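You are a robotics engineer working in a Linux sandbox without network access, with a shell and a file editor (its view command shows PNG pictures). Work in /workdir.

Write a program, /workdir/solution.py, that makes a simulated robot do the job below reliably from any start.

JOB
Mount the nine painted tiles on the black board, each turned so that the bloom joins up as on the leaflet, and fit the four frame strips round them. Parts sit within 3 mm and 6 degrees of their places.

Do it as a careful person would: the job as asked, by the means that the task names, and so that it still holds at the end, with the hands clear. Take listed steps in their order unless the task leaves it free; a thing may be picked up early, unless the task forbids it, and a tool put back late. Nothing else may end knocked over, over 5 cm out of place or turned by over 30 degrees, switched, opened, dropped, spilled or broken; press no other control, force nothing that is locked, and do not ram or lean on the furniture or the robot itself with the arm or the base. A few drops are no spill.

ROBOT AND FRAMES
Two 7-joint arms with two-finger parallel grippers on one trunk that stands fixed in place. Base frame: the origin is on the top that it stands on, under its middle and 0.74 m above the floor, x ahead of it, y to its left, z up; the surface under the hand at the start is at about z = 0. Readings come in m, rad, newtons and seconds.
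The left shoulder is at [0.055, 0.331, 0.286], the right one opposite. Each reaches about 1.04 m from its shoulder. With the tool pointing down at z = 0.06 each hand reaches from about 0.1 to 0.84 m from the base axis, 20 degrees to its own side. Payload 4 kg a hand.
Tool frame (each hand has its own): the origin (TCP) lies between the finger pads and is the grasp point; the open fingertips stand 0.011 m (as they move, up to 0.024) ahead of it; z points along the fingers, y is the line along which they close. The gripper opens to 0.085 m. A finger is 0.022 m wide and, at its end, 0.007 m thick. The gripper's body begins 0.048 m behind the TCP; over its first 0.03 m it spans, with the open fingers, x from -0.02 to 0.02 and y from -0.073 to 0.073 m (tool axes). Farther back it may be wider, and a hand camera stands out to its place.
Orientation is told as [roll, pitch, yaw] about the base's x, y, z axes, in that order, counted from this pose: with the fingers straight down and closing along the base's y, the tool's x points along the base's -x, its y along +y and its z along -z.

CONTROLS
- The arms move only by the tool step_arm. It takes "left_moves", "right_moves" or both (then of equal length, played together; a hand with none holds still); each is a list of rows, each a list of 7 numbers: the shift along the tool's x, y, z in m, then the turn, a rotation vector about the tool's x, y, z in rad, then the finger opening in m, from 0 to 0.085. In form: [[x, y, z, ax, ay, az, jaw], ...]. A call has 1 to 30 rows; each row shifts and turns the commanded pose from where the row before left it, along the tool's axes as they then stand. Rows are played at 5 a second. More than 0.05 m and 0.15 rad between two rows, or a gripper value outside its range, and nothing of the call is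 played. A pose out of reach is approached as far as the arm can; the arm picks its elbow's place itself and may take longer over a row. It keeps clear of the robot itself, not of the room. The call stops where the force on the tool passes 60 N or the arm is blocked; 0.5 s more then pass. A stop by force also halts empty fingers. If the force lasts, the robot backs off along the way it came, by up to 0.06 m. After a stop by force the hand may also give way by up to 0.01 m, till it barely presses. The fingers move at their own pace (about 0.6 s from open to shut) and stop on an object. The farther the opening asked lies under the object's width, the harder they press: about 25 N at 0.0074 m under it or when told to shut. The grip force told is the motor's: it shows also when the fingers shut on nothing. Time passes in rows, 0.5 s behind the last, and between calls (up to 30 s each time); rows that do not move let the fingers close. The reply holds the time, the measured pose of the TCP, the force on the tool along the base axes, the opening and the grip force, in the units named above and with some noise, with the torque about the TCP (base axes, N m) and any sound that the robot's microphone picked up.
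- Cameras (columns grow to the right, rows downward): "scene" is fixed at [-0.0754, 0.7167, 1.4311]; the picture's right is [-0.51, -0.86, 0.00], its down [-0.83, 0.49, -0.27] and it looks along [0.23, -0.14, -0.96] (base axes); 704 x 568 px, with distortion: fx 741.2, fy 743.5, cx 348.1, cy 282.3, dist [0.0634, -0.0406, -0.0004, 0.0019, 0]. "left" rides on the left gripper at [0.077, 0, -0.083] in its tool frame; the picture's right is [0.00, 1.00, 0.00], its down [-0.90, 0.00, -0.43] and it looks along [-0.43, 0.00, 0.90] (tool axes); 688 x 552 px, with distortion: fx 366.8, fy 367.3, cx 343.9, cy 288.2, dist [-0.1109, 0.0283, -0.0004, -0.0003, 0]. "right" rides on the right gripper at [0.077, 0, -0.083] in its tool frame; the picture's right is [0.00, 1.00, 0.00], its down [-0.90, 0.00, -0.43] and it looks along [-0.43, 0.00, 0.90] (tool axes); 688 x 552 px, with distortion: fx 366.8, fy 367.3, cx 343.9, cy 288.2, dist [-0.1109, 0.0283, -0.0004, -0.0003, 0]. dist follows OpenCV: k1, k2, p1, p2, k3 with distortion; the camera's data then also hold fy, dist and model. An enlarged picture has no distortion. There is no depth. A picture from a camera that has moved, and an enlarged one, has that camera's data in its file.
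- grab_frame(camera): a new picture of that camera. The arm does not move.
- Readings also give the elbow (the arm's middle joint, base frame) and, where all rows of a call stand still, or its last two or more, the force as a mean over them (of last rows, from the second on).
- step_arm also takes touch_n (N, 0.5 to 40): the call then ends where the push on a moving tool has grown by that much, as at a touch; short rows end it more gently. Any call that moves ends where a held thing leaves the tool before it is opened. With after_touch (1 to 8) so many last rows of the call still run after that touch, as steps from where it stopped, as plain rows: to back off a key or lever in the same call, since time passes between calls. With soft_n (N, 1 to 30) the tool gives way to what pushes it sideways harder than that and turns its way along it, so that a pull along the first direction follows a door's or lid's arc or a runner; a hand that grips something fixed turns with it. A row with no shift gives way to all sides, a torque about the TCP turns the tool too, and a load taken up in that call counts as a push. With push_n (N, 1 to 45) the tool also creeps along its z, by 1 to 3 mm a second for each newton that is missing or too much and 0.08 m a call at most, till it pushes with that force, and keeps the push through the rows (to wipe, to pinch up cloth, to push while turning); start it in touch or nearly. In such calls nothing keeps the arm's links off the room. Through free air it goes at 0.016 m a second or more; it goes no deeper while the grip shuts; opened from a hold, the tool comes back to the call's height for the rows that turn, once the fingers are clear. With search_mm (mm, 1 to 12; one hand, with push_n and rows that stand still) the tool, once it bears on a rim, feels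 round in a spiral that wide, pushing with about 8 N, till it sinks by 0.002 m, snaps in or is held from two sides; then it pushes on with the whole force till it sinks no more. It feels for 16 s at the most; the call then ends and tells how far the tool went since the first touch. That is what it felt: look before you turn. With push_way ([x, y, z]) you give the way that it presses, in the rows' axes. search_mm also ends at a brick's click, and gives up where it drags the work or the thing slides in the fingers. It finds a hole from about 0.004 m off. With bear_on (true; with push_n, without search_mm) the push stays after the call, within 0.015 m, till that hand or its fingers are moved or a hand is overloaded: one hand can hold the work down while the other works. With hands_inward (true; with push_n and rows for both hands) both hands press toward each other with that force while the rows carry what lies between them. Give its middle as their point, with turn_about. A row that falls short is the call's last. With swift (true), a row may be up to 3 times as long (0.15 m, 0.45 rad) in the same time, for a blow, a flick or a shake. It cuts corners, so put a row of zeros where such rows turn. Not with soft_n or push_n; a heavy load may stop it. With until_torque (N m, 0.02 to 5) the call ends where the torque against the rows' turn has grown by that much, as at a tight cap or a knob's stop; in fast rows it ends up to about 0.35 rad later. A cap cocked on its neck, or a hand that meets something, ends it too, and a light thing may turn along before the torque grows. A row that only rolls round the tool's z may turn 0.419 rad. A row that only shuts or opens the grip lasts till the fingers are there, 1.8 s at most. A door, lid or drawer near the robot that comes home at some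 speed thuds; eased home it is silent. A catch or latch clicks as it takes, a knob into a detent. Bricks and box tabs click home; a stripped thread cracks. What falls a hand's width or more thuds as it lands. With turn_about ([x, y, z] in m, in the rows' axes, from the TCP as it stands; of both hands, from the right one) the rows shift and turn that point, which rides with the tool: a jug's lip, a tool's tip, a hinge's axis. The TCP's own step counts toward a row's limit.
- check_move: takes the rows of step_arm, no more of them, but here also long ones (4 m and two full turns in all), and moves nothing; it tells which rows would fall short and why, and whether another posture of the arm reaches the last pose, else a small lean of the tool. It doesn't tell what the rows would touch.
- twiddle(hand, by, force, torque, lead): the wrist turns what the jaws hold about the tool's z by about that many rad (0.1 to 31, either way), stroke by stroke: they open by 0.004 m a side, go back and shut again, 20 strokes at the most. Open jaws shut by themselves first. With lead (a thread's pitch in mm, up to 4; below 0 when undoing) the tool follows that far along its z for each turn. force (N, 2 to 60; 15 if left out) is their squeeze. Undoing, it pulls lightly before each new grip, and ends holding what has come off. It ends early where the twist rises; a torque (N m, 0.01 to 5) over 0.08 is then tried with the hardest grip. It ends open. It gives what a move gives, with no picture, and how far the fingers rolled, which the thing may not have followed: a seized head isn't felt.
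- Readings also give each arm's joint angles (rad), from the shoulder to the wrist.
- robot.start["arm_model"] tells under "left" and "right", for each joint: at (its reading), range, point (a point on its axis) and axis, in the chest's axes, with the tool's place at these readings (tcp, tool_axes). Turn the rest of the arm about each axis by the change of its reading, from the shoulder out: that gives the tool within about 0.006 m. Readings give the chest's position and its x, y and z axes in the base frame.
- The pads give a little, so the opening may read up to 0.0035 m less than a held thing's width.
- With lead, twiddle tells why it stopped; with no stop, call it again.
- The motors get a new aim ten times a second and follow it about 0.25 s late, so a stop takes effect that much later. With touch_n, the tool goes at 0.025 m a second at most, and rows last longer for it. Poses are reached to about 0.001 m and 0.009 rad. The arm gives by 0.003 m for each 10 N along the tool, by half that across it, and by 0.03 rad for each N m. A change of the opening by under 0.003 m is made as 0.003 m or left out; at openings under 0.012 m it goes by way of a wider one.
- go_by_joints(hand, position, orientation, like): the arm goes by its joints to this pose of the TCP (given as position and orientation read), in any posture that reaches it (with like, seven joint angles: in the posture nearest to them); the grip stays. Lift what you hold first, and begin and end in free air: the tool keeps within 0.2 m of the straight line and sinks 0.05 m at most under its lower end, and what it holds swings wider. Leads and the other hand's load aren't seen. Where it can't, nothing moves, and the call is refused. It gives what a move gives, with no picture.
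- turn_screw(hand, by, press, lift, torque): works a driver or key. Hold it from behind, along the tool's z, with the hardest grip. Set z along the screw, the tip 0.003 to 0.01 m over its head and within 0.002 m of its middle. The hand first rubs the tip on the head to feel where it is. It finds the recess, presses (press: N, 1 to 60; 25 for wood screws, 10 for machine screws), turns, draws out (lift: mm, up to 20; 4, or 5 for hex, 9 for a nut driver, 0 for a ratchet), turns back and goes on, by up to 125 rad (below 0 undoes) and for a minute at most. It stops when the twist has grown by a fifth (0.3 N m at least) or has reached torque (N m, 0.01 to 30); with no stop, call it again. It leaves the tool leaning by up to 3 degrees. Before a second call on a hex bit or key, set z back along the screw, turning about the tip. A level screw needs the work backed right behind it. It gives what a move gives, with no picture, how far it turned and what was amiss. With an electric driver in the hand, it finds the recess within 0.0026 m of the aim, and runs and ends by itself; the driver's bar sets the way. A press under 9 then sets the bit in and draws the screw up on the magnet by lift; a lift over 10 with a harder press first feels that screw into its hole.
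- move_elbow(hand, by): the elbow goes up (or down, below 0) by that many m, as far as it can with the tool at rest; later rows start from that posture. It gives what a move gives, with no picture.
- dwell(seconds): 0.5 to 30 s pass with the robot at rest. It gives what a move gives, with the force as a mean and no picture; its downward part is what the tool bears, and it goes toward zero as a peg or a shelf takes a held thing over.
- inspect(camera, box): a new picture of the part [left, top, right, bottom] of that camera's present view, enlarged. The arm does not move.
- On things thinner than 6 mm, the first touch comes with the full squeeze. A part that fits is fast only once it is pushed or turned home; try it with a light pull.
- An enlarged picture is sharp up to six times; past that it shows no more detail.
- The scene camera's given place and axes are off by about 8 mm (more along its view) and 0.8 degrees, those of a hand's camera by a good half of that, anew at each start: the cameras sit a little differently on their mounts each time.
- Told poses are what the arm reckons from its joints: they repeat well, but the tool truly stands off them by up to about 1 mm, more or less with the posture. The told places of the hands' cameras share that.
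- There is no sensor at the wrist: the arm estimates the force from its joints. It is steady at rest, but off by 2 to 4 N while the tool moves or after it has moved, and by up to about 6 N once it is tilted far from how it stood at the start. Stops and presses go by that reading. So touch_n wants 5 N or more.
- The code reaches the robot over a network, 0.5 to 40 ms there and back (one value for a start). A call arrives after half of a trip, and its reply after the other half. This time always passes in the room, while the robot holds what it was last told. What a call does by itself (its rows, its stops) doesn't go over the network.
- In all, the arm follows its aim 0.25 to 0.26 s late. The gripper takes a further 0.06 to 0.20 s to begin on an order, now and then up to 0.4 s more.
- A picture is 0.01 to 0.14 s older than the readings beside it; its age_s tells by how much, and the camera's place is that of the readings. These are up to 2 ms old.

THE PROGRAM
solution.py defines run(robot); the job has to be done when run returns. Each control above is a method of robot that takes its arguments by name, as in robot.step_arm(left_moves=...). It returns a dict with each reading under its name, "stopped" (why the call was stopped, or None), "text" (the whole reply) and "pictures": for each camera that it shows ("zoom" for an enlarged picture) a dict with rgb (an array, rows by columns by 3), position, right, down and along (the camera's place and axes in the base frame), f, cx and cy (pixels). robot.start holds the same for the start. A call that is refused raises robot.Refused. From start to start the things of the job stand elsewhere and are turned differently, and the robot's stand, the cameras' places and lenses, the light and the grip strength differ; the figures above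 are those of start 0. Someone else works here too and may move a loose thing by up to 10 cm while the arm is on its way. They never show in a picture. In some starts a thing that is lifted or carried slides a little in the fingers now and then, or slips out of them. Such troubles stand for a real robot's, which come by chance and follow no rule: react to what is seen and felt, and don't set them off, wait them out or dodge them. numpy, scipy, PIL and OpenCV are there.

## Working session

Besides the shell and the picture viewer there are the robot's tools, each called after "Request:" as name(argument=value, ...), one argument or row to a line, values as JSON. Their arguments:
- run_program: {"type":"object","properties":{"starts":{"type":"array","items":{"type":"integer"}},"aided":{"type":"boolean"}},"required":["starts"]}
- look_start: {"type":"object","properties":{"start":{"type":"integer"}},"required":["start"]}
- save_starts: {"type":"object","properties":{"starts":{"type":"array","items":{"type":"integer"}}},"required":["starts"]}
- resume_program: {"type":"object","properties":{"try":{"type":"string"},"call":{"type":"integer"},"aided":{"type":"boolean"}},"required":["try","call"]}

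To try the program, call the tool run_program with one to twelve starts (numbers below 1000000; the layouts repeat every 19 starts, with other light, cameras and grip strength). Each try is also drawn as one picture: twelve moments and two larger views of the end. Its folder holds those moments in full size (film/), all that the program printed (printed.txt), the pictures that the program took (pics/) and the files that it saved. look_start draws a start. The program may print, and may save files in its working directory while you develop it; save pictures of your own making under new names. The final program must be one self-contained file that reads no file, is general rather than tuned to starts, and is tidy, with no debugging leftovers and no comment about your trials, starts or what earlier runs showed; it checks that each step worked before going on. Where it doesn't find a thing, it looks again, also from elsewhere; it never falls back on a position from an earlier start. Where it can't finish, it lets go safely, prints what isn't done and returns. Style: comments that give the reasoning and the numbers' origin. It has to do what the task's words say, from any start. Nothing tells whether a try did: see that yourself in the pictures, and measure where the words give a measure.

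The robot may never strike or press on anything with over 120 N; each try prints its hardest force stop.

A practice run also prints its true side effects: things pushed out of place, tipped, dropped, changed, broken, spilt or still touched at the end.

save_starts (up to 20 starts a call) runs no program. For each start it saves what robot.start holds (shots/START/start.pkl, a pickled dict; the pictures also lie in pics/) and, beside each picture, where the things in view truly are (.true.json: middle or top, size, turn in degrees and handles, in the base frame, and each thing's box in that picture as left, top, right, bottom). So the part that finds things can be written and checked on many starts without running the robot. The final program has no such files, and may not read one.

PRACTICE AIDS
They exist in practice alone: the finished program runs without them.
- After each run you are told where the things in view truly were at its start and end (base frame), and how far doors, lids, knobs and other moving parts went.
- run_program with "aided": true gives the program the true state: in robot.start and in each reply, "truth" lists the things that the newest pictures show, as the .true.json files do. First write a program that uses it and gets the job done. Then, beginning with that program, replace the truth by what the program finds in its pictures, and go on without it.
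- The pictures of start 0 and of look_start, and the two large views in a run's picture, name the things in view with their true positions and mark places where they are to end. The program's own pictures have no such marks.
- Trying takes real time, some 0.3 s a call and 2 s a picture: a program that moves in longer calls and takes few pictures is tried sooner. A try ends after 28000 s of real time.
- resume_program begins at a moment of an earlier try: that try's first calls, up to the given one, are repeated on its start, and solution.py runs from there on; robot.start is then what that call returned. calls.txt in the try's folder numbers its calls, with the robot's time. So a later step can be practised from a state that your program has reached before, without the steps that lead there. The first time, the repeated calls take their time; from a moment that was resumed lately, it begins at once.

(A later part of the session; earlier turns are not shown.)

View /workdir/v/m.png

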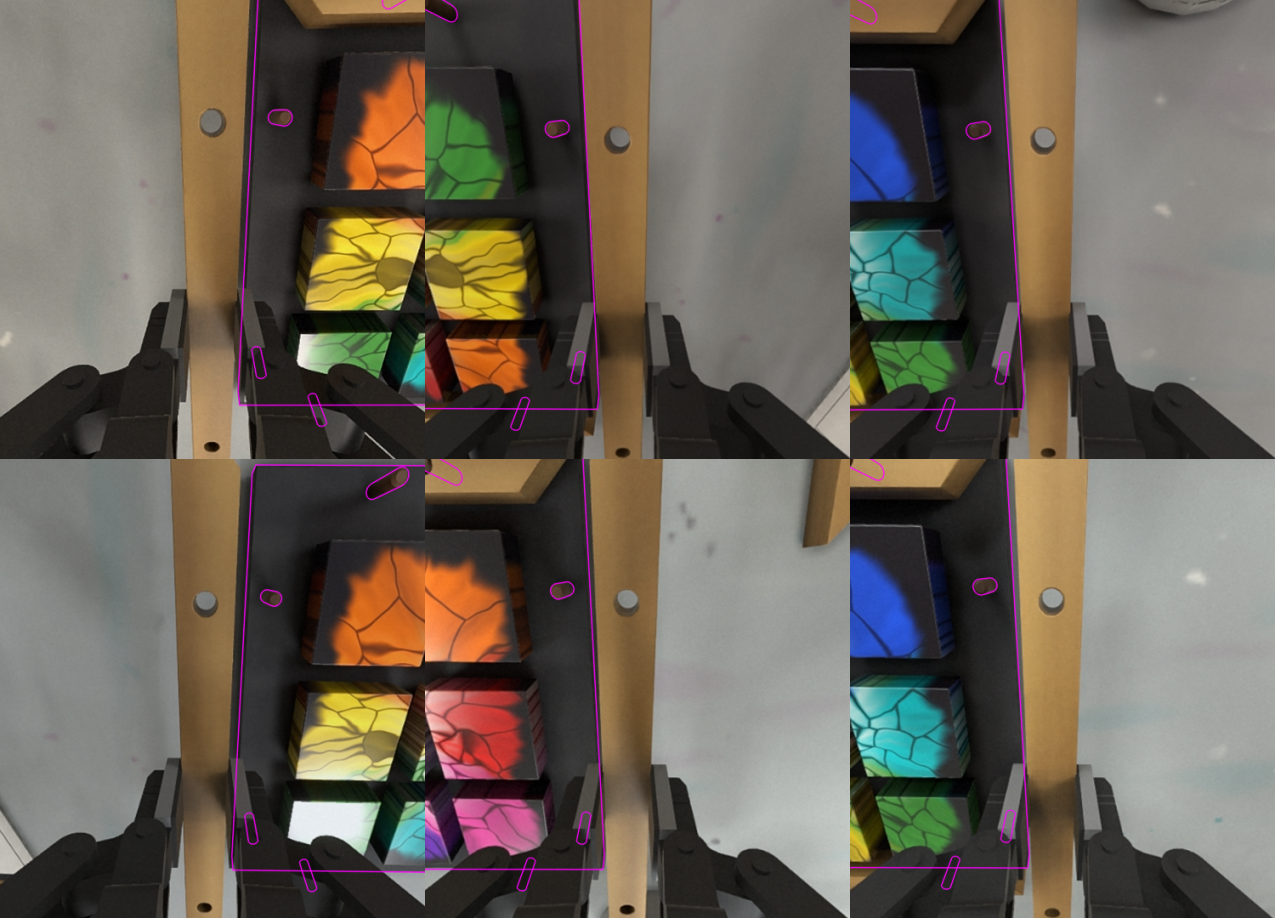

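```bash
cd /workdir; wc -l src/*.py; cat src/a_head.py; cat build.sh sub.py
```

```text
  137 src/a_head.py
  393 src/b_vision.py
  177 src/c_arm.py
  215 src/d_world.py
  169 src/e_plan.py
  336 src/f_job.py
   74 src/z_dev.py
 1501 total
"""Mounts the nine bloom tiles on the black board and fits the four frame strips round them.

1. Both hands sweep the table with their cameras, find the board and the parts, and read the
   leaflet's view FROM ABOVE, which gives each tile's painting, place and turn.
2. A hand calibrates its camera on the board before it touches anything.
3. The tiles, then the strips, are moved one by one. Each move is planned clear of all that is
   known; the part is measured again before the grasp, in the fingers, and on the board.
   A part that is not found seated afterwards simply counts as loose again.

Lengths are in m and angles in rad. A pose is a 4 x 4 matrix in the base frame, or the six
numbers x, y, z, yaw, pitch, roll.
"""
import itertools
from dataclasses import dataclass

import cv2
import numpy as np
from scipy.spatial.transform import Rotation

QUARTER = np.pi / 2

# The kit, as measured with the hand cameras.
BOARD, BOARD_TOP = 0.244, 0.013
PITCH, PEG, PEG_TOP, PEG_CHAMFER = 0.066, 0.024, 0.0225, 0.0025
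DOWEL_ALONG, DOWEL_OUT, DOWEL_RADIUS, DOWEL_TOP = 0.070, 0.113, 0.003, 0.035
TILE = np.array([0.052, 0.052, 0.020])
STRIP = np.array([0.242, 0.018, 0.022])
HOLE_RADIUS = 0.0038
CELLS = [(column * PITCH, row * PITCH) for row in (1, 0, -1) for column in (-1, 0, 1)]

# The leaflet is an A3 card that leans back; its view FROM ABOVE is a square low on its right.
CARD_WIDTH, CARD_LENGTH, CARD_LEAN = 0.42, 0.30, np.radians(30)
PANEL, PANEL_HEIGHT, PANEL_RIGHT = 0.103, 0.060, 0.101

# The clock face of the kit next door lies on a rest and can overhang a strip.
DISC_RADIUS, DISC_BOTTOM, DISC_TOP, REST = 0.09, 0.045, 0.051, 0.075


# ---------------------------------------------------------------- geometry

def rigid(x=0.0, y=0.0, z=0.0, yaw=0.0, pitch=0.0, roll=0.0):
    (cy, cp, cr), (sy, sp, sr) = np.cos([yaw, pitch, roll]), np.sin([yaw, pitch, roll])
    return np.array([[cy * cp, cy * sp * sr - sy * cr, cy * sp * cr + sy * sr, x],
                     [sy * cp, sy * sp * sr + cy * cr, sy * sp * cr - cy * sr, y],
                     [-sp, cp * sr, cp * cr, z],
                     [0.0, 0.0, 0.0, 1.0]])


def numbers(pose):
    """The inverse of rigid()."""
    return np.r_[pose[:3, 3], np.arctan2(pose[1, 0], pose[0, 0]),
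                 -np.arcsin(np.clip(pose[2, 0], -1, 1)), np.arctan2(pose[2, 1], pose[2, 2])]


def inverse(pose):
    return np.linalg.inv(pose)


def apply(pose, points):
    return np.asarray(points) @ pose[:3, :3].T + pose[:3, 3]


def apart(a, b):
    """The distance and the angle between two poses."""
    cosine = (np.trace(a[:3, :3].T @ b[:3, :3]) - 1) / 2
    return np.linalg.norm(a[:3, 3] - b[:3, 3]), np.arccos(np.clip(cosine, -1, 1))


def nearest_turn(angle, to, period=2 * np.pi):
    """The angle plus as many periods as bring it closest to another."""
    return angle + period * np.round((to - angle) / period)


def corners(low, high):
    return np.array(list(itertools.product(*zip(low, high))))


def square(side, *heights):
    half = side / 2
    return np.array([(x, y, z) for x in (-half, half) for y in (-half, half) for z in heights])


def circle(radius, *heights, count=16):
    turns = np.linspace(0, 2 * np.pi, count, endpoint=False)
    return np.array([(radius * np.cos(t), radius * np.sin(t), z) for t in turns for z in heights])


def lattice(low, high, spacing):
    """Points that fill a box, its faces included."""
    axes = [np.linspace(a, b, int(np.ceil((b - a) / spacing)) + 1) for a, b in zip(low, high)]
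    return np.stack(np.meshgrid(*axes), -1).reshape(-1, len(axes))


# The board's frame lies on the table under its middle, x and y as right and up on the leaflet.
# A part's frame is at its middle: a tile's axes are the board's once it is mounted, and a
# strip's y points to its long side. Each solid below is the convex hull of its points.
SLAB = square(BOARD, 0, BOARD_TOP)
PEGS = [np.r_[square(PEG, BOARD_TOP, PEG_TOP - PEG_CHAMFER), square(PEG - 2 * PEG_CHAMFER, PEG_TOP)]
        + (x, y, 0) for x, y in CELLS]
DOWELS = [apply(rigid(yaw=k * QUARTER) @ rigid(x, DOWEL_OUT), circle(DOWEL_RADIUS, BOARD_TOP, DOWEL_TOP - 0.0005))
          for k in range(4) for x in (-DOWEL_ALONG, DOWEL_ALONG)]
TILE_BODY = corners(-TILE / 2, TILE / 2)
STRIP_BODY = np.array([(x - np.sign(x) * STRIP[1] * (y < 0), y, z) for x, y, z in corners(-STRIP / 2, STRIP / 2)])
HOLES = [circle(HOLE_RADIUS, STRIP[2] / 2) + (x, 0, 0) for x in (-DOWEL_ALONG, DOWEL_ALONG)]
TILE_PLACES = [rigid(x, y, BOARD_TOP + TILE[2] / 2) for x, y in CELLS]
STRIP_PLACES = [rigid(yaw=k * QUARTER) @ rigid(0, DOWEL_OUT, BOARD_TOP + STRIP[2] / 2) for k in range(4)]


# ---------------------------------------------------------------- the hand's shape

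DOWN = np.diag([-1.0, 1.0, -1.0, 1.0])  # the tool's axes at orientation [0, 0, 0]
OPEN = 0.085
MOUNT = rigid(0.077, 0, -0.083, QUARTER, 0, np.radians(-25.5))  # the camera's told place in the tool's frame
THIN_END = 0.006  # a finger is its bare pad only over this last length


def fingertip(opening):
    """How far the tips stand ahead of the TCP: they swing on 57 mm links, from 11 to 24.5 mm."""
    return np.sqrt(0.0571 ** 2 - (opening / 2 - 0.0055) ** 2) - 0.0325


def finger_boxes(opening):
    """Pad, backing and knuckle of both fingers: (low, high) in the tool frame."""
    y, tip = opening / 2, fingertip(opening)
    finger = [((-0.011, y, tip - 0.038), (0.011, y + 0.0065, tip)),
              ((-0.008, y, tip - 0.038), (0.008, y + 0.0135, tip - THIN_END)),
              ((-0.020, y, tip - 0.062), (0.020, y + 0.035, tip - 0.038))]
    return finger + [((a[0], -b[1], a[2]), (b[0], -a[1], b[2])) for a, b in finger]


WRIST_BOXES = [((-0.020, -0.074, -0.095), (0.020, 0.074, -0.048)),  # palm
               ((-0.040, -0.045, -0.350), (0.040, 0.045, -0.085)),  # body and wrist
               ((0.035, -0.018, -0.135), (0.100, 0.018, -0.083)),  # camera on its stalk
               ((0.035, -0.047, -0.180), (0.080, 0.047, -0.135)),  # housing behind the camera
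               ((-0.060, -0.016, -0.130), (-0.035, 0.016, -0.088))]  # box opposite the camera


#!/bin/bash
cd /workdir
{ for f in a_head b_vision c_arm d_world e_plan f_job; do cat src/$f.py; [ $f != f_job ] && printf '\n\n'; done; [ "$1" != final ] && cat src/z_dev.py; } > solution.py
python3 -m py_compile solution.py && python3 -m pyflakes solution.py 2>/dev/null; wc -l solution.py
def sub(p,*pairs):
    p='/workdir/src/'+p+'.py'; s=open(p).read()
    for a,b in pairs:
        if isinstance(a,tuple): a=s[s.index(a[0]):s.index(a[1],s.index(a[0]))] if a[1] else s[s.index(a[0]):]
        assert s.count(a)==1,(p,a[:60],s.count(a))
        s=s.replace(a,b)
    open(p,'w').write(s)
```

```bash
cd /workdir; cat src/b_vision.py
```

```text
# ---------------------------------------------------------------- pictures

def blur(image, sigma):
    return cv2.GaussianBlur(image, (0, 0), sigma)


def camera_pose(picture):
    pose = np.eye(4)
    pose[:3, :3] = Rotation.from_matrix(np.c_[picture["right"], picture["down"], picture["along"]]).as_matrix()
    pose[:3, 3] = picture["position"]
    return pose


class View:
    """A hand camera's picture, free of distortion, with the pose that it was taken from."""

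    def __init__(self, picture, arm):
        self.arm, self.told, self.f = arm, camera_pose(picture), picture["f"]
        self.zoom = self.f / arm.lens["f"]
        self.centre = np.array([picture["cx"], picture["cy"]]) - 0.5  # told from a pixel's corner
        rgb = picture["rgb"]
        self.free = np.ones(rgb.shape[:2], np.uint8)
        if "dist" in picture:
            lens = np.array([[self.f, 0, self.centre[0]], [0, picture["fy"], self.centre[1]], [0, 0, 1]])
            border = 40  # straightening a barrel lens pushes the picture's rim outward
            self.centre = self.centre + border
            plain = np.array([[self.f, 0, self.centre[0]], [0, self.f, self.centre[1]], [0, 0, 1]])
            size = (rgb.shape[1] + 2 * border, rgb.shape[0] + 2 * border)
            maps = cv2.initUndistortRectifyMap(lens, np.asarray(picture["dist"]), None, plain, size, cv2.CV_32FC1)
            rgb = cv2.remap(rgb, *maps, cv2.INTER_CUBIC, borderMode=cv2.BORDER_REPLICATE)
            self.free = cv2.remap(self.free, *maps, cv2.INTER_NEAREST)
        self.rgb = rgb
        margin = 0.001 if arm.calibrated else 0.005  # the told mount is some 5 mm off
        for low, high in finger_boxes(arm.opening):
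            box = corners(np.subtract(low, margin), np.add(high, margin))
            self.free = self.without(apply(self.tool, box))

    @property
    def pose(self):
        return self.told @ self.arm.correction

    @property
    def tool(self):
        """The tool's pose at the moment of the picture, finer than the readings give it."""
        return self.told @ inverse(MOUNT)

    def pixels(self, in_camera):
        return in_camera[..., :2] / np.maximum(in_camera[..., 2:], 0.005) * self.f + self.centre

    def project(self, points):
        return self.pixels(apply(inverse(self.pose), points))

    def at_height(self, pixels, z):
        """Where the rays through some pixels come down to the height(s) z."""
        pose = self.pose
        rays = np.c_[(np.asarray(pixels, float) - self.centre) / self.f, np.ones(len(pixels))] @ pose[:3, :3].T
        return pose[:3, 3] + rays * ((z - pose[2, 3]) / np.minimum(rays[:, 2], -0.01))[:, None]

    def without(self, *solids):
        """The mask of usable pixels, less those that some solids cover."""
        free = self.free.copy()
        for solid in solids:
            hull = cv2.convexHull(np.clip(self.project(solid), -2e4, 2e4).astype(np.int32))
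            cv2.fillConvexPoly(free, hull, 0)
        return free

    def shows(self, points):
        """The share of some points that lie in the usable picture."""
        return sample(self.free, self.project(points)[None], nearest=True).mean()

    def channel(self, name):
        """A grey picture in which one kind of thing is high and its surroundings are low."""
        red, green, blue = cv2.split(blur(self.rgb.astype(np.float32), 0.7))
        most, least = np.maximum(np.maximum(red, green), blue), np.minimum(np.minimum(red, green), blue)
        if name == "dark":
            return -most / max(np.median(most[self.free > 0]), 60.0)
        if name == "colour":
            return (most - least) / (most + 20)
        if name in ("no blue", "no green"):  # oak print and black lack blue, purple and black lack green
            return -(blue if name == "no blue" else green) / 150
        if name == "warm":  # oak has 0.4 of the light round it; a pixel's own light would shift dark edges
            light = blur(cv2.dilate(red + blue, np.ones((7, 7))), 2)
            return np.clip((red - blue) / (light + 20) / 0.4, -0.1, 1)
        # In oak, green lies 0.6 of the way from blue to red, unlike in red or yellow paint.
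        hue = np.exp(-((green - blue) / np.maximum(red - blue, 5) - 0.6) ** 2 / 0.06)
        return np.clip((red - blue) / (red + blue + 20) / 0.4, -0.1, 1) * (hue if name == "oak" else 1)


def sample(image, pixels, nearest=False):
    pixels = np.clip(pixels, -1e4, 1e4).astype(np.float32)
    return cv2.remap(image, pixels[..., 0], pixels[..., 1], cv2.INTER_NEAREST if nearest else cv2.INTER_LINEAR)


def plane_grid(half, spacing):
    """x and y of a square grid round the origin; x grows with the columns, y with the rows."""
    steps = np.arange(-round(half / spacing), round(half / spacing) + 1) * spacing
    return np.meshgrid(steps, steps)


def scan(view, image, z, shape, half, yaws, spacing, count):
    """The best few (score, pose) of a flat shape at height z anywhere in a picture.

    shape(x, y) gives two masks: where the image should be high and where it should be low.
    The score is the difference of the two means, taken in a map of the table from above.
    """
    middle = view.at_height([view.centre - (0, 0.2 * view.f)], z)[0]
    x, y = plane_grid(min(0.5, 1.3 * np.linalg.norm(middle - view.pose[:3, 3])), spacing)
    x, y = x + middle[0], y + middle[1]
    pixels = view.project(np.stack([x, y, np.full_like(x, z)], -1))
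    seen = sample(view.free, pixels, nearest=True) > 0
    if not seen.any():
        return []
    top = sample(image, pixels)
    top = np.where(seen, top - np.median(top[seen]), 0).astype(np.float32)  # unseen counts as table
    u, v = plane_grid(half, spacing)
    best, best_yaw = np.full(top.shape, -np.inf), np.zeros(top.shape)
    for yaw in yaws:
        high, low = shape(u * np.cos(yaw) + v * np.sin(yaw), v * np.cos(yaw) - u * np.sin(yaw))
        score = cv2.filter2D(top, -1, (high / high.sum() - low / low.sum()).astype(np.float32),
                             borderType=cv2.BORDER_CONSTANT)
        best_yaw[score > best] = yaw
        best = np.maximum(best, score)
    found = []
    for _ in range(count):
        at = np.unravel_index(best.argmax(), best.shape)
        found.append((best[at], rigid(x[at], y[at], 0, best_yaw[at])))
        high, _ = shape(*apply(inverse(found[-1][1]), np.stack([x, y, 0 * x], -1))[..., :2].transpose(2, 0, 1))
        hull = cv2.convexHull(cv2.findNonZero(high.astype(np.uint8)))
        best[cv2.dilate(cv2.fillConvexPoly(np.zeros(top.shape, np.uint8), hull, 1), np.ones((5, 5))) > 0] = -np.inf
    return found


# ---------------------------------------------------------------- fitting outlines

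def gauss_newton(residual, x, spread, noise, steps, scale=np.inf):
    """Least squares with a prior x = 0 +- spread; a spread of 0 fixes that number.

    Residuals well beyond `scale` are outliers and lose their weight.
    """
    free = np.flatnonzero(spread)
    x, prior = x.copy(), 1 / np.asarray(spread, float)[free] ** 2
    for _ in range(steps):
        r = residual(x)
        slopes = np.array([(residual(x + 1e-4 * np.eye(len(x))[i]) - r) / 1e-4 for i in free])
        weighted = slopes / (1 + (r / scale) ** 2) / noise ** 2
        x[free] -= np.linalg.solve(weighted @ slopes.T + np.diag(prior), weighted @ r + prior * x[free])
    return x


def outline_edges(view, image, free, solid, to_camera, reach):
    """Looks across a convex solid's outline for the place where the image falls off.

    Returns points on the solid's edges, their outward normals in the picture, the pixels found
    and which of them are real edges. Stretches that are hidden or out of view are left out.
    """
    pixels = view.pixels(apply(to_camera, solid))
    hull = cv2.convexHull(np.clip(pixels, -1e4, 1e4).astype(np.float32), returnPoints=False)[:, 0]
    points, normals = [], []
    for i, j in zip(hull, np.roll(hull, -1)):
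        along = pixels[j] - pixels[i]
        length = max(np.linalg.norm(along), 1e-6)
        count = int(np.clip(length / (5 * view.zoom), 1, 60))
        points.append(solid[i] + np.outer((np.arange(count) + 0.5) / count, solid[j] - solid[i]))
        normals.append(np.tile([along[1] / length, -along[0] / length], (count, 1)))
    points, normals = np.concatenate(points), np.concatenate(normals)
    step = 0.5 * max(1.0, view.zoom / 2)
    offsets = np.arange(-round(reach / step) - 3, round(reach / step) + 4) * step
    lines = view.pixels(apply(to_camera, points))[:, None] + offsets[:, None] * normals[:, None]
    seen = sample(free, lines, nearest=True).all(1)
    if not seen.any():
        return points[seen], normals[seen], normals[seen], seen[seen]
    points, normals, lines = points[seen], normals[seen], lines[seen]
    profile = sample(image, lines)
    fall, offsets = profile[:, :-4] - profile[:, 4:], offsets[3:-3]
    before, top, after = fall[:, :-2], fall[:, 1:-1], fall[:, 2:]
    peaks = (top > 0.06) & (top >= before) & (top >= after)  # grain stays under 0.06 in all channels
    best = np.arange(len(top)), (peaks * top * (1 - 0.4 * (offsets / reach) ** 2)).argmax(1)  # nearer ones count more
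    offset = offsets[best[1]] + step * 0.5 * (before - after)[best] / np.minimum((before - 2 * top + after)[best], -1e-6)
    return points, normals, lines[:, lines.shape[1] // 2] + offset[:, None] * normals, peaks[best]


def fit_outlines(views, groups, locate, spread, reaches, covers=()):
    """Moves a model till its outlines lie on the edges in some pictures.

    groups: (channel, solids). locate(view, x) is the model's pose in that camera for the unknowns
    x, whose prior is 0 +- spread. Each round looks for edges within the next of `reaches` (in m),
    but not where `covers` hide the model. Blur makes an outline seem a little wider or narrower,
    so each group's swelling is an unknown too.
    Returns x and, for each group, how many outline points are in view and how many of them fit.
    """
    size = len(spread)
    x, spread = np.zeros(size + len(groups)), np.r_[spread, [1.0] * len(groups)]
    images = [[view.channel(name) for name, _ in groups] for view in views]
    masks = [view.without(*covers) for view in views]
    for reach in reaches:
        edges = []
        for view, channels, free in zip(views, images, masks):
            to_camera = locate(view, x[:size])
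            for g, (_, solids) in enumerate(groups):
                depths = [max(apply(to_camera, solid.mean(0))[2], 0.08) for solid in solids]
                found = [outline_edges(view, channels[g], free, solid, to_camera, max(reach * view.f / depth, 3))
                         for solid, depth in zip(solids, depths)]
                edges.append((view, g, *map(np.concatenate, zip(*found))))
        group = np.concatenate([np.full(len(edge[2]), edge[1]) for edge in edges])
        real = np.concatenate([edge[5] for edge in edges])

        def misses(x):  # in pixels of the plain picture
            return np.concatenate([
                (((view.pixels(apply(locate(view, x[:size]), points)) - pixels) * normals).sum(1) + x[size + g])
                / view.zoom for view, g, points, normals, pixels, _ in edges])

        if real.sum() >= 10:
            # Neighbouring points share their errors: all together count as about 20 of 0.3 px.
            x = gauss_newton(lambda x: misses(x)[real], x, spread, 0.3 * np.sqrt(real.sum() / 20), 4,
                             scale=max(0.5, 300 * reach))
    fits = real & (abs(misses(x)) < 1.0)
    return x[:size], np.bincount(group, minlength=len(groups)), np.bincount(group[fits], minlength=len(groups))


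def fit_pose(view, groups, pose, spread, reaches, covers=()):
    """fit_outlines for one thing in one picture; the spread is along the thing's own axes."""
    to_camera = inverse(view.pose) @ pose
    x, seen, fits = fit_outlines([view], groups, lambda _, x: to_camera @ rigid(*x), spread, reaches, covers)
    return pose @ rigid(*x), seen, fits


FLAT = (0.02, 0.02, 0, 0.2, 0, 0)  # the spread of a thing that lies flat at a known height
FREE = (0.02, 0.02, 0.02, 0.2, 0.2, 0.2)
WIDE, NARROW = (0.008, 0.005, 0.003, 0.0015, 0.0015), (0.003, 0.0015, 0.0015)
BOARD_OUTLINES = [("dark", [SLAB]), ("warm", PEGS), ("warm", DOWELS)]
STRIP_OUTLINES = [("warm", [STRIP_BODY]), ("dark", HOLES)]


# ---------------------------------------------------------------- finding the things

def board_guesses(view):
    """Dark between the nine cells and along the rim; lighter on the cells, bare or tiled, and round it."""
    def shape(x, y):
        out = np.maximum(abs(x), abs(y))
        off_cell = np.maximum(abs(x - nearest_turn(0, x, PITCH)), abs(y - nearest_turn(0, y, PITCH)))
        cell = (off_cell < PEG / 2) & (out < 1.5 * PITCH)
        dark = (out < BOARD / 2) & ((off_cell > TILE[0] / 2) | (out > 1.5 * PITCH))
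        return dark, cell | ((out > BOARD / 2) & (out < BOARD / 2 + 0.008))
    return scan(view, view.channel("dark"), BOARD_TOP + 0.004, shape, 0.19, np.radians(np.arange(0, 90, 3)), 0.004, 2)


def strip_guesses(view):
    """A band of oak with something else on both sides and beyond its ends."""
    def shape(x, y):
        band = (abs(x) < 0.11) & (abs(y) < 0.009)
        beside = (abs(x) < 0.11) & (abs(abs(y) - 0.021) < 0.004)
        return band, beside | ((abs(abs(x) - 0.135) < 0.015) & (abs(y) < 0.009))
    return scan(view, view.channel("oak"), 0.75 * STRIP[2], shape, 0.152, np.radians(np.arange(0, 180, 3)), 0.004, 6)


def find_disc(view):
    """(quality, pose) of the clock face: a dark or coloured ring, not oak, with a round outline."""
    def shape(x, y):
        radius = np.hypot(x, y)
        return abs(radius - DISC_RADIUS + 0.012) < 0.011, abs(radius - DISC_RADIUS - 0.008) < 0.007
    image = view.channel("colour") - view.channel("oak").clip(0) + view.channel("dark")
    for _, guess in scan(view, image, DISC_TOP, shape, 0.11, [0.0], 0.004, 1):
        rim = [("no green", [circle(DISC_RADIUS, DISC_TOP, count=64)])]
        pose, seen, fits = fit_pose(view, rim, guess, (0.02, 0.02, 0.004, 0, 0, 0), WIDE)
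        if seen[0] >= 40 and fits[0] >= 0.75 * seen[0]:
            return fits[0], pose
    return 0, None


PANEL_CORNERS = np.array([(-1, -1, 0), (-1, 1, 0), (1, 1, 0), (1, -1, 0)]) * PANEL / 2
PANEL_ON_CARD = rigid(0, 0, PANEL_HEIGHT, roll=QUARTER - CARD_LEAN)


def find_panel(view):
    """The pose of the leaflet's view FROM ABOVE (x right, y up the card), or None.

    Of all four-cornered patches of ink only this one is a square of the right size when its
    corners are set at the heights that they have on the leaning card.
    """
    model = apply(PANEL_ON_CARD, PANEL_CORNERS)
    blue, best = view.rgb[..., 2], (0.004, None)
    for level in (60, 85, 110, 135):
        ink = cv2.morphologyEx((blue < level).astype(np.uint8), cv2.MORPH_OPEN, np.ones((2, 2)))
        for contour in cv2.findContours(ink, cv2.RETR_LIST, cv2.CHAIN_APPROX_SIMPLE)[0]:
            hull = cv2.convexHull(contour)
            area = cv2.contourArea(contour)
            if area < 900 or area < 0.9 * cv2.contourArea(hull):
                continue
            quad = cv2.approxPolyDP(hull, 0.03 * cv2.arcLength(hull, True), True)[:, 0]
            for shift in range(4 if len(quad) == 4 else 0):
                seen = view.at_height(np.roll(quad, shift, 0), model[:, 2])[:, :2] @ (1, 1j)
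                flat = model[:, :2] @ (1, 1j)
                yaw = np.angle(np.vdot(flat, seen - seen.mean()))
                miss = abs(seen - seen.mean() - flat * np.exp(1j * yaw)).max()
                pose = rigid(seen.mean().real, seen.mean().imag, 0, yaw) @ PANEL_ON_CARD
                if miss < best[0] and is_framed(view, pose):
                    best = (miss, pose)
    return best[1]


def is_framed(view, panel):
    """Whether a panel shows oak all round and colour in its nine cells."""
    scale = PANEL / BOARD
    frame = np.concatenate([apply(place, [(x, 0, 0) for x in (-0.04, 0, 0.04)]) for place in STRIP_PLACES])
    cells = np.array([(x + 0.01, y + 0.01, 0) for x, y in CELLS])
    warm, colour = (sample(view.channel(name), view.project(apply(panel, points * (scale, scale, 0)))[None])
                    for name, points in (("tan", frame), ("colour", cells)))
    return np.mean(warm > 0.5) > 0.8 and np.median(colour) > 0.4


# ---------------------------------------------------------------- the tiles' paintings

SAMPLES = 48  # a painting is compared on 48 x 48 points ...
PAINTED = 0.048  # ... over its inner 48 mm, as the leaflet draws lines along the tiles' edges


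def cut_out(view, rgb, top, side=PAINTED):
    """The picture of a square in the xy plane of the pose `top`, and which points of it are seen."""
    quad = view.project(apply(top, np.array([(-1, -1, 0), (1, -1, 0), (1, 1, 0), (-1, 1, 0)]) * side / 2))
    size = 2 * SAMPLES
    warp = cv2.getPerspectiveTransform(np.float32([(0, 0), (size, 0), (size, size), (0, size)]) - 0.5, np.float32(quad))
    fine = cv2.warpPerspective(rgb, warp, (size, size), flags=cv2.INTER_LINEAR | cv2.WARP_INVERSE_MAP)
    return cv2.resize(fine, (SAMPLES, SAMPLES), interpolation=cv2.INTER_AREA)


def pattern(patch, sigma):
    """A patch's lines at one scale, evened out in contrast. The glaze's sheen is white, so grey is taken out."""
    colour = patch - patch.mean(2, keepdims=True)
    lines = blur(colour, sigma) - blur(colour, 3 * sigma)
    return lines / np.sqrt(blur((lines ** 2).mean(2), 4 * sigma) + 9.0)[..., None]  # 3 levels are grain


def unit(rows):
    rows = rows - rows.mean(-1, keepdims=True)
    return rows / (np.linalg.norm(rows, axis=-1, keepdims=True) + 1e-6)


TILE_TOP = rigid(z=TILE[2] / 2)


def fit_painting(view, painting, pose, spread, sigmas=(3.0, 1.5, 0.8)):
    """Moves a tile till its painting matches the picture, from coarse to fine: (pose, correlation)."""
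    rgb, x = view.rgb.astype(np.float32), np.zeros(6)
    for sigma in sigmas:
        wanted = unit(pattern(painting, sigma).ravel())

        def misses(x):
            return unit(pattern(cut_out(view, rgb, pose @ TILE_TOP @ rigid(*x)), sigma).ravel()) - wanted

        x = gauss_newton(misses, x, spread, 0.05, 5)
    return pose @ TILE_TOP @ rigid(*x) @ inverse(TILE_TOP), 1 - (misses(x) ** 2).sum() / 2


class Bloom:
    """The nine paintings, cut from an enlarged picture of the leaflet's view FROM ABOVE."""

    YAWS = np.radians(np.arange(0, 360, 10))
    SPACING = 0.0025

    def __init__(self, view, panel):
        scale, rgb = PANEL / BOARD, view.rgb.astype(np.float32)
        self.paintings = [cut_out(view, rgb, panel @ rigid(x * scale, y * scale), PAINTED * scale) for x, y in CELLS]
        # For a first guess, each painting's inner disc is kept coarsely, in every turn.
        x, y = plane_grid(PAINTED / 2, self.SPACING)
        self.disc = np.hypot(x, y) < PAINTED / 2
        turned = np.exp(-1j * self.YAWS)[:, None] * (x + 1j * y)[self.disc]
        pixels = (np.stack([turned.real, turned.imag], -1) / PAINTED * SAMPLES + (SAMPLES - 1) / 2).clip(0, SAMPLES - 1)
        self.discs = np.array([unit(sample(blur(p, 1.5), pixels).reshape(len(self.YAWS), -1)) for p in self.paintings])

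    def guesses(self, view):
        """(correlation, tile number, pose) for each patch of colour that is a tile's size."""
        def shape(x, y):
            return np.hypot(x, y) < 0.022, abs(np.hypot(x, y) - 0.045) < 0.008

        found, reach, rgb = [], 6, view.rgb.astype(np.float32)
        x, y = plane_grid(PAINTED / 2 + reach * self.SPACING, self.SPACING)
        for score, spot in scan(view, view.channel("colour"), TILE[2], shape, 0.056, [0.0], 0.004, 20):
            if score < 0.05:
                break
            smooth = blur(rgb, 0.001 * view.f / np.linalg.norm(spot[:3, 3] - view.pose[:3, 3]))
            top = sample(smooth, view.project(apply(spot, np.stack([x, y, np.full_like(x, TILE[2])], -1))))
            windows = np.lib.stride_tricks.sliding_window_view(top, self.disc.shape, (0, 1))
            match = unit(windows.transpose(0, 1, 3, 4, 2)[:, :, self.disc].reshape(*windows.shape[:2], -1))
            match = np.tensordot(self.discs, match, (2, 2))
            number = match.max((1, 2, 3)).argmax()
            for _ in range(2):  # the best turn, and the best that is well apart from it
                turn, row, column = np.unravel_index(match[number].argmax(), match[number].shape)
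                pose = spot @ rigid((column - reach) * self.SPACING, (row - reach) * self.SPACING, TILE[2] / 2, self.YAWS[turn])
                found.append((match[number, turn, row, column], number, pose))
                match[number, (turn + np.arange(-3, 4)) % len(self.YAWS)] = -1
        return sorted(found, key=lambda guess: -guess[0])
```

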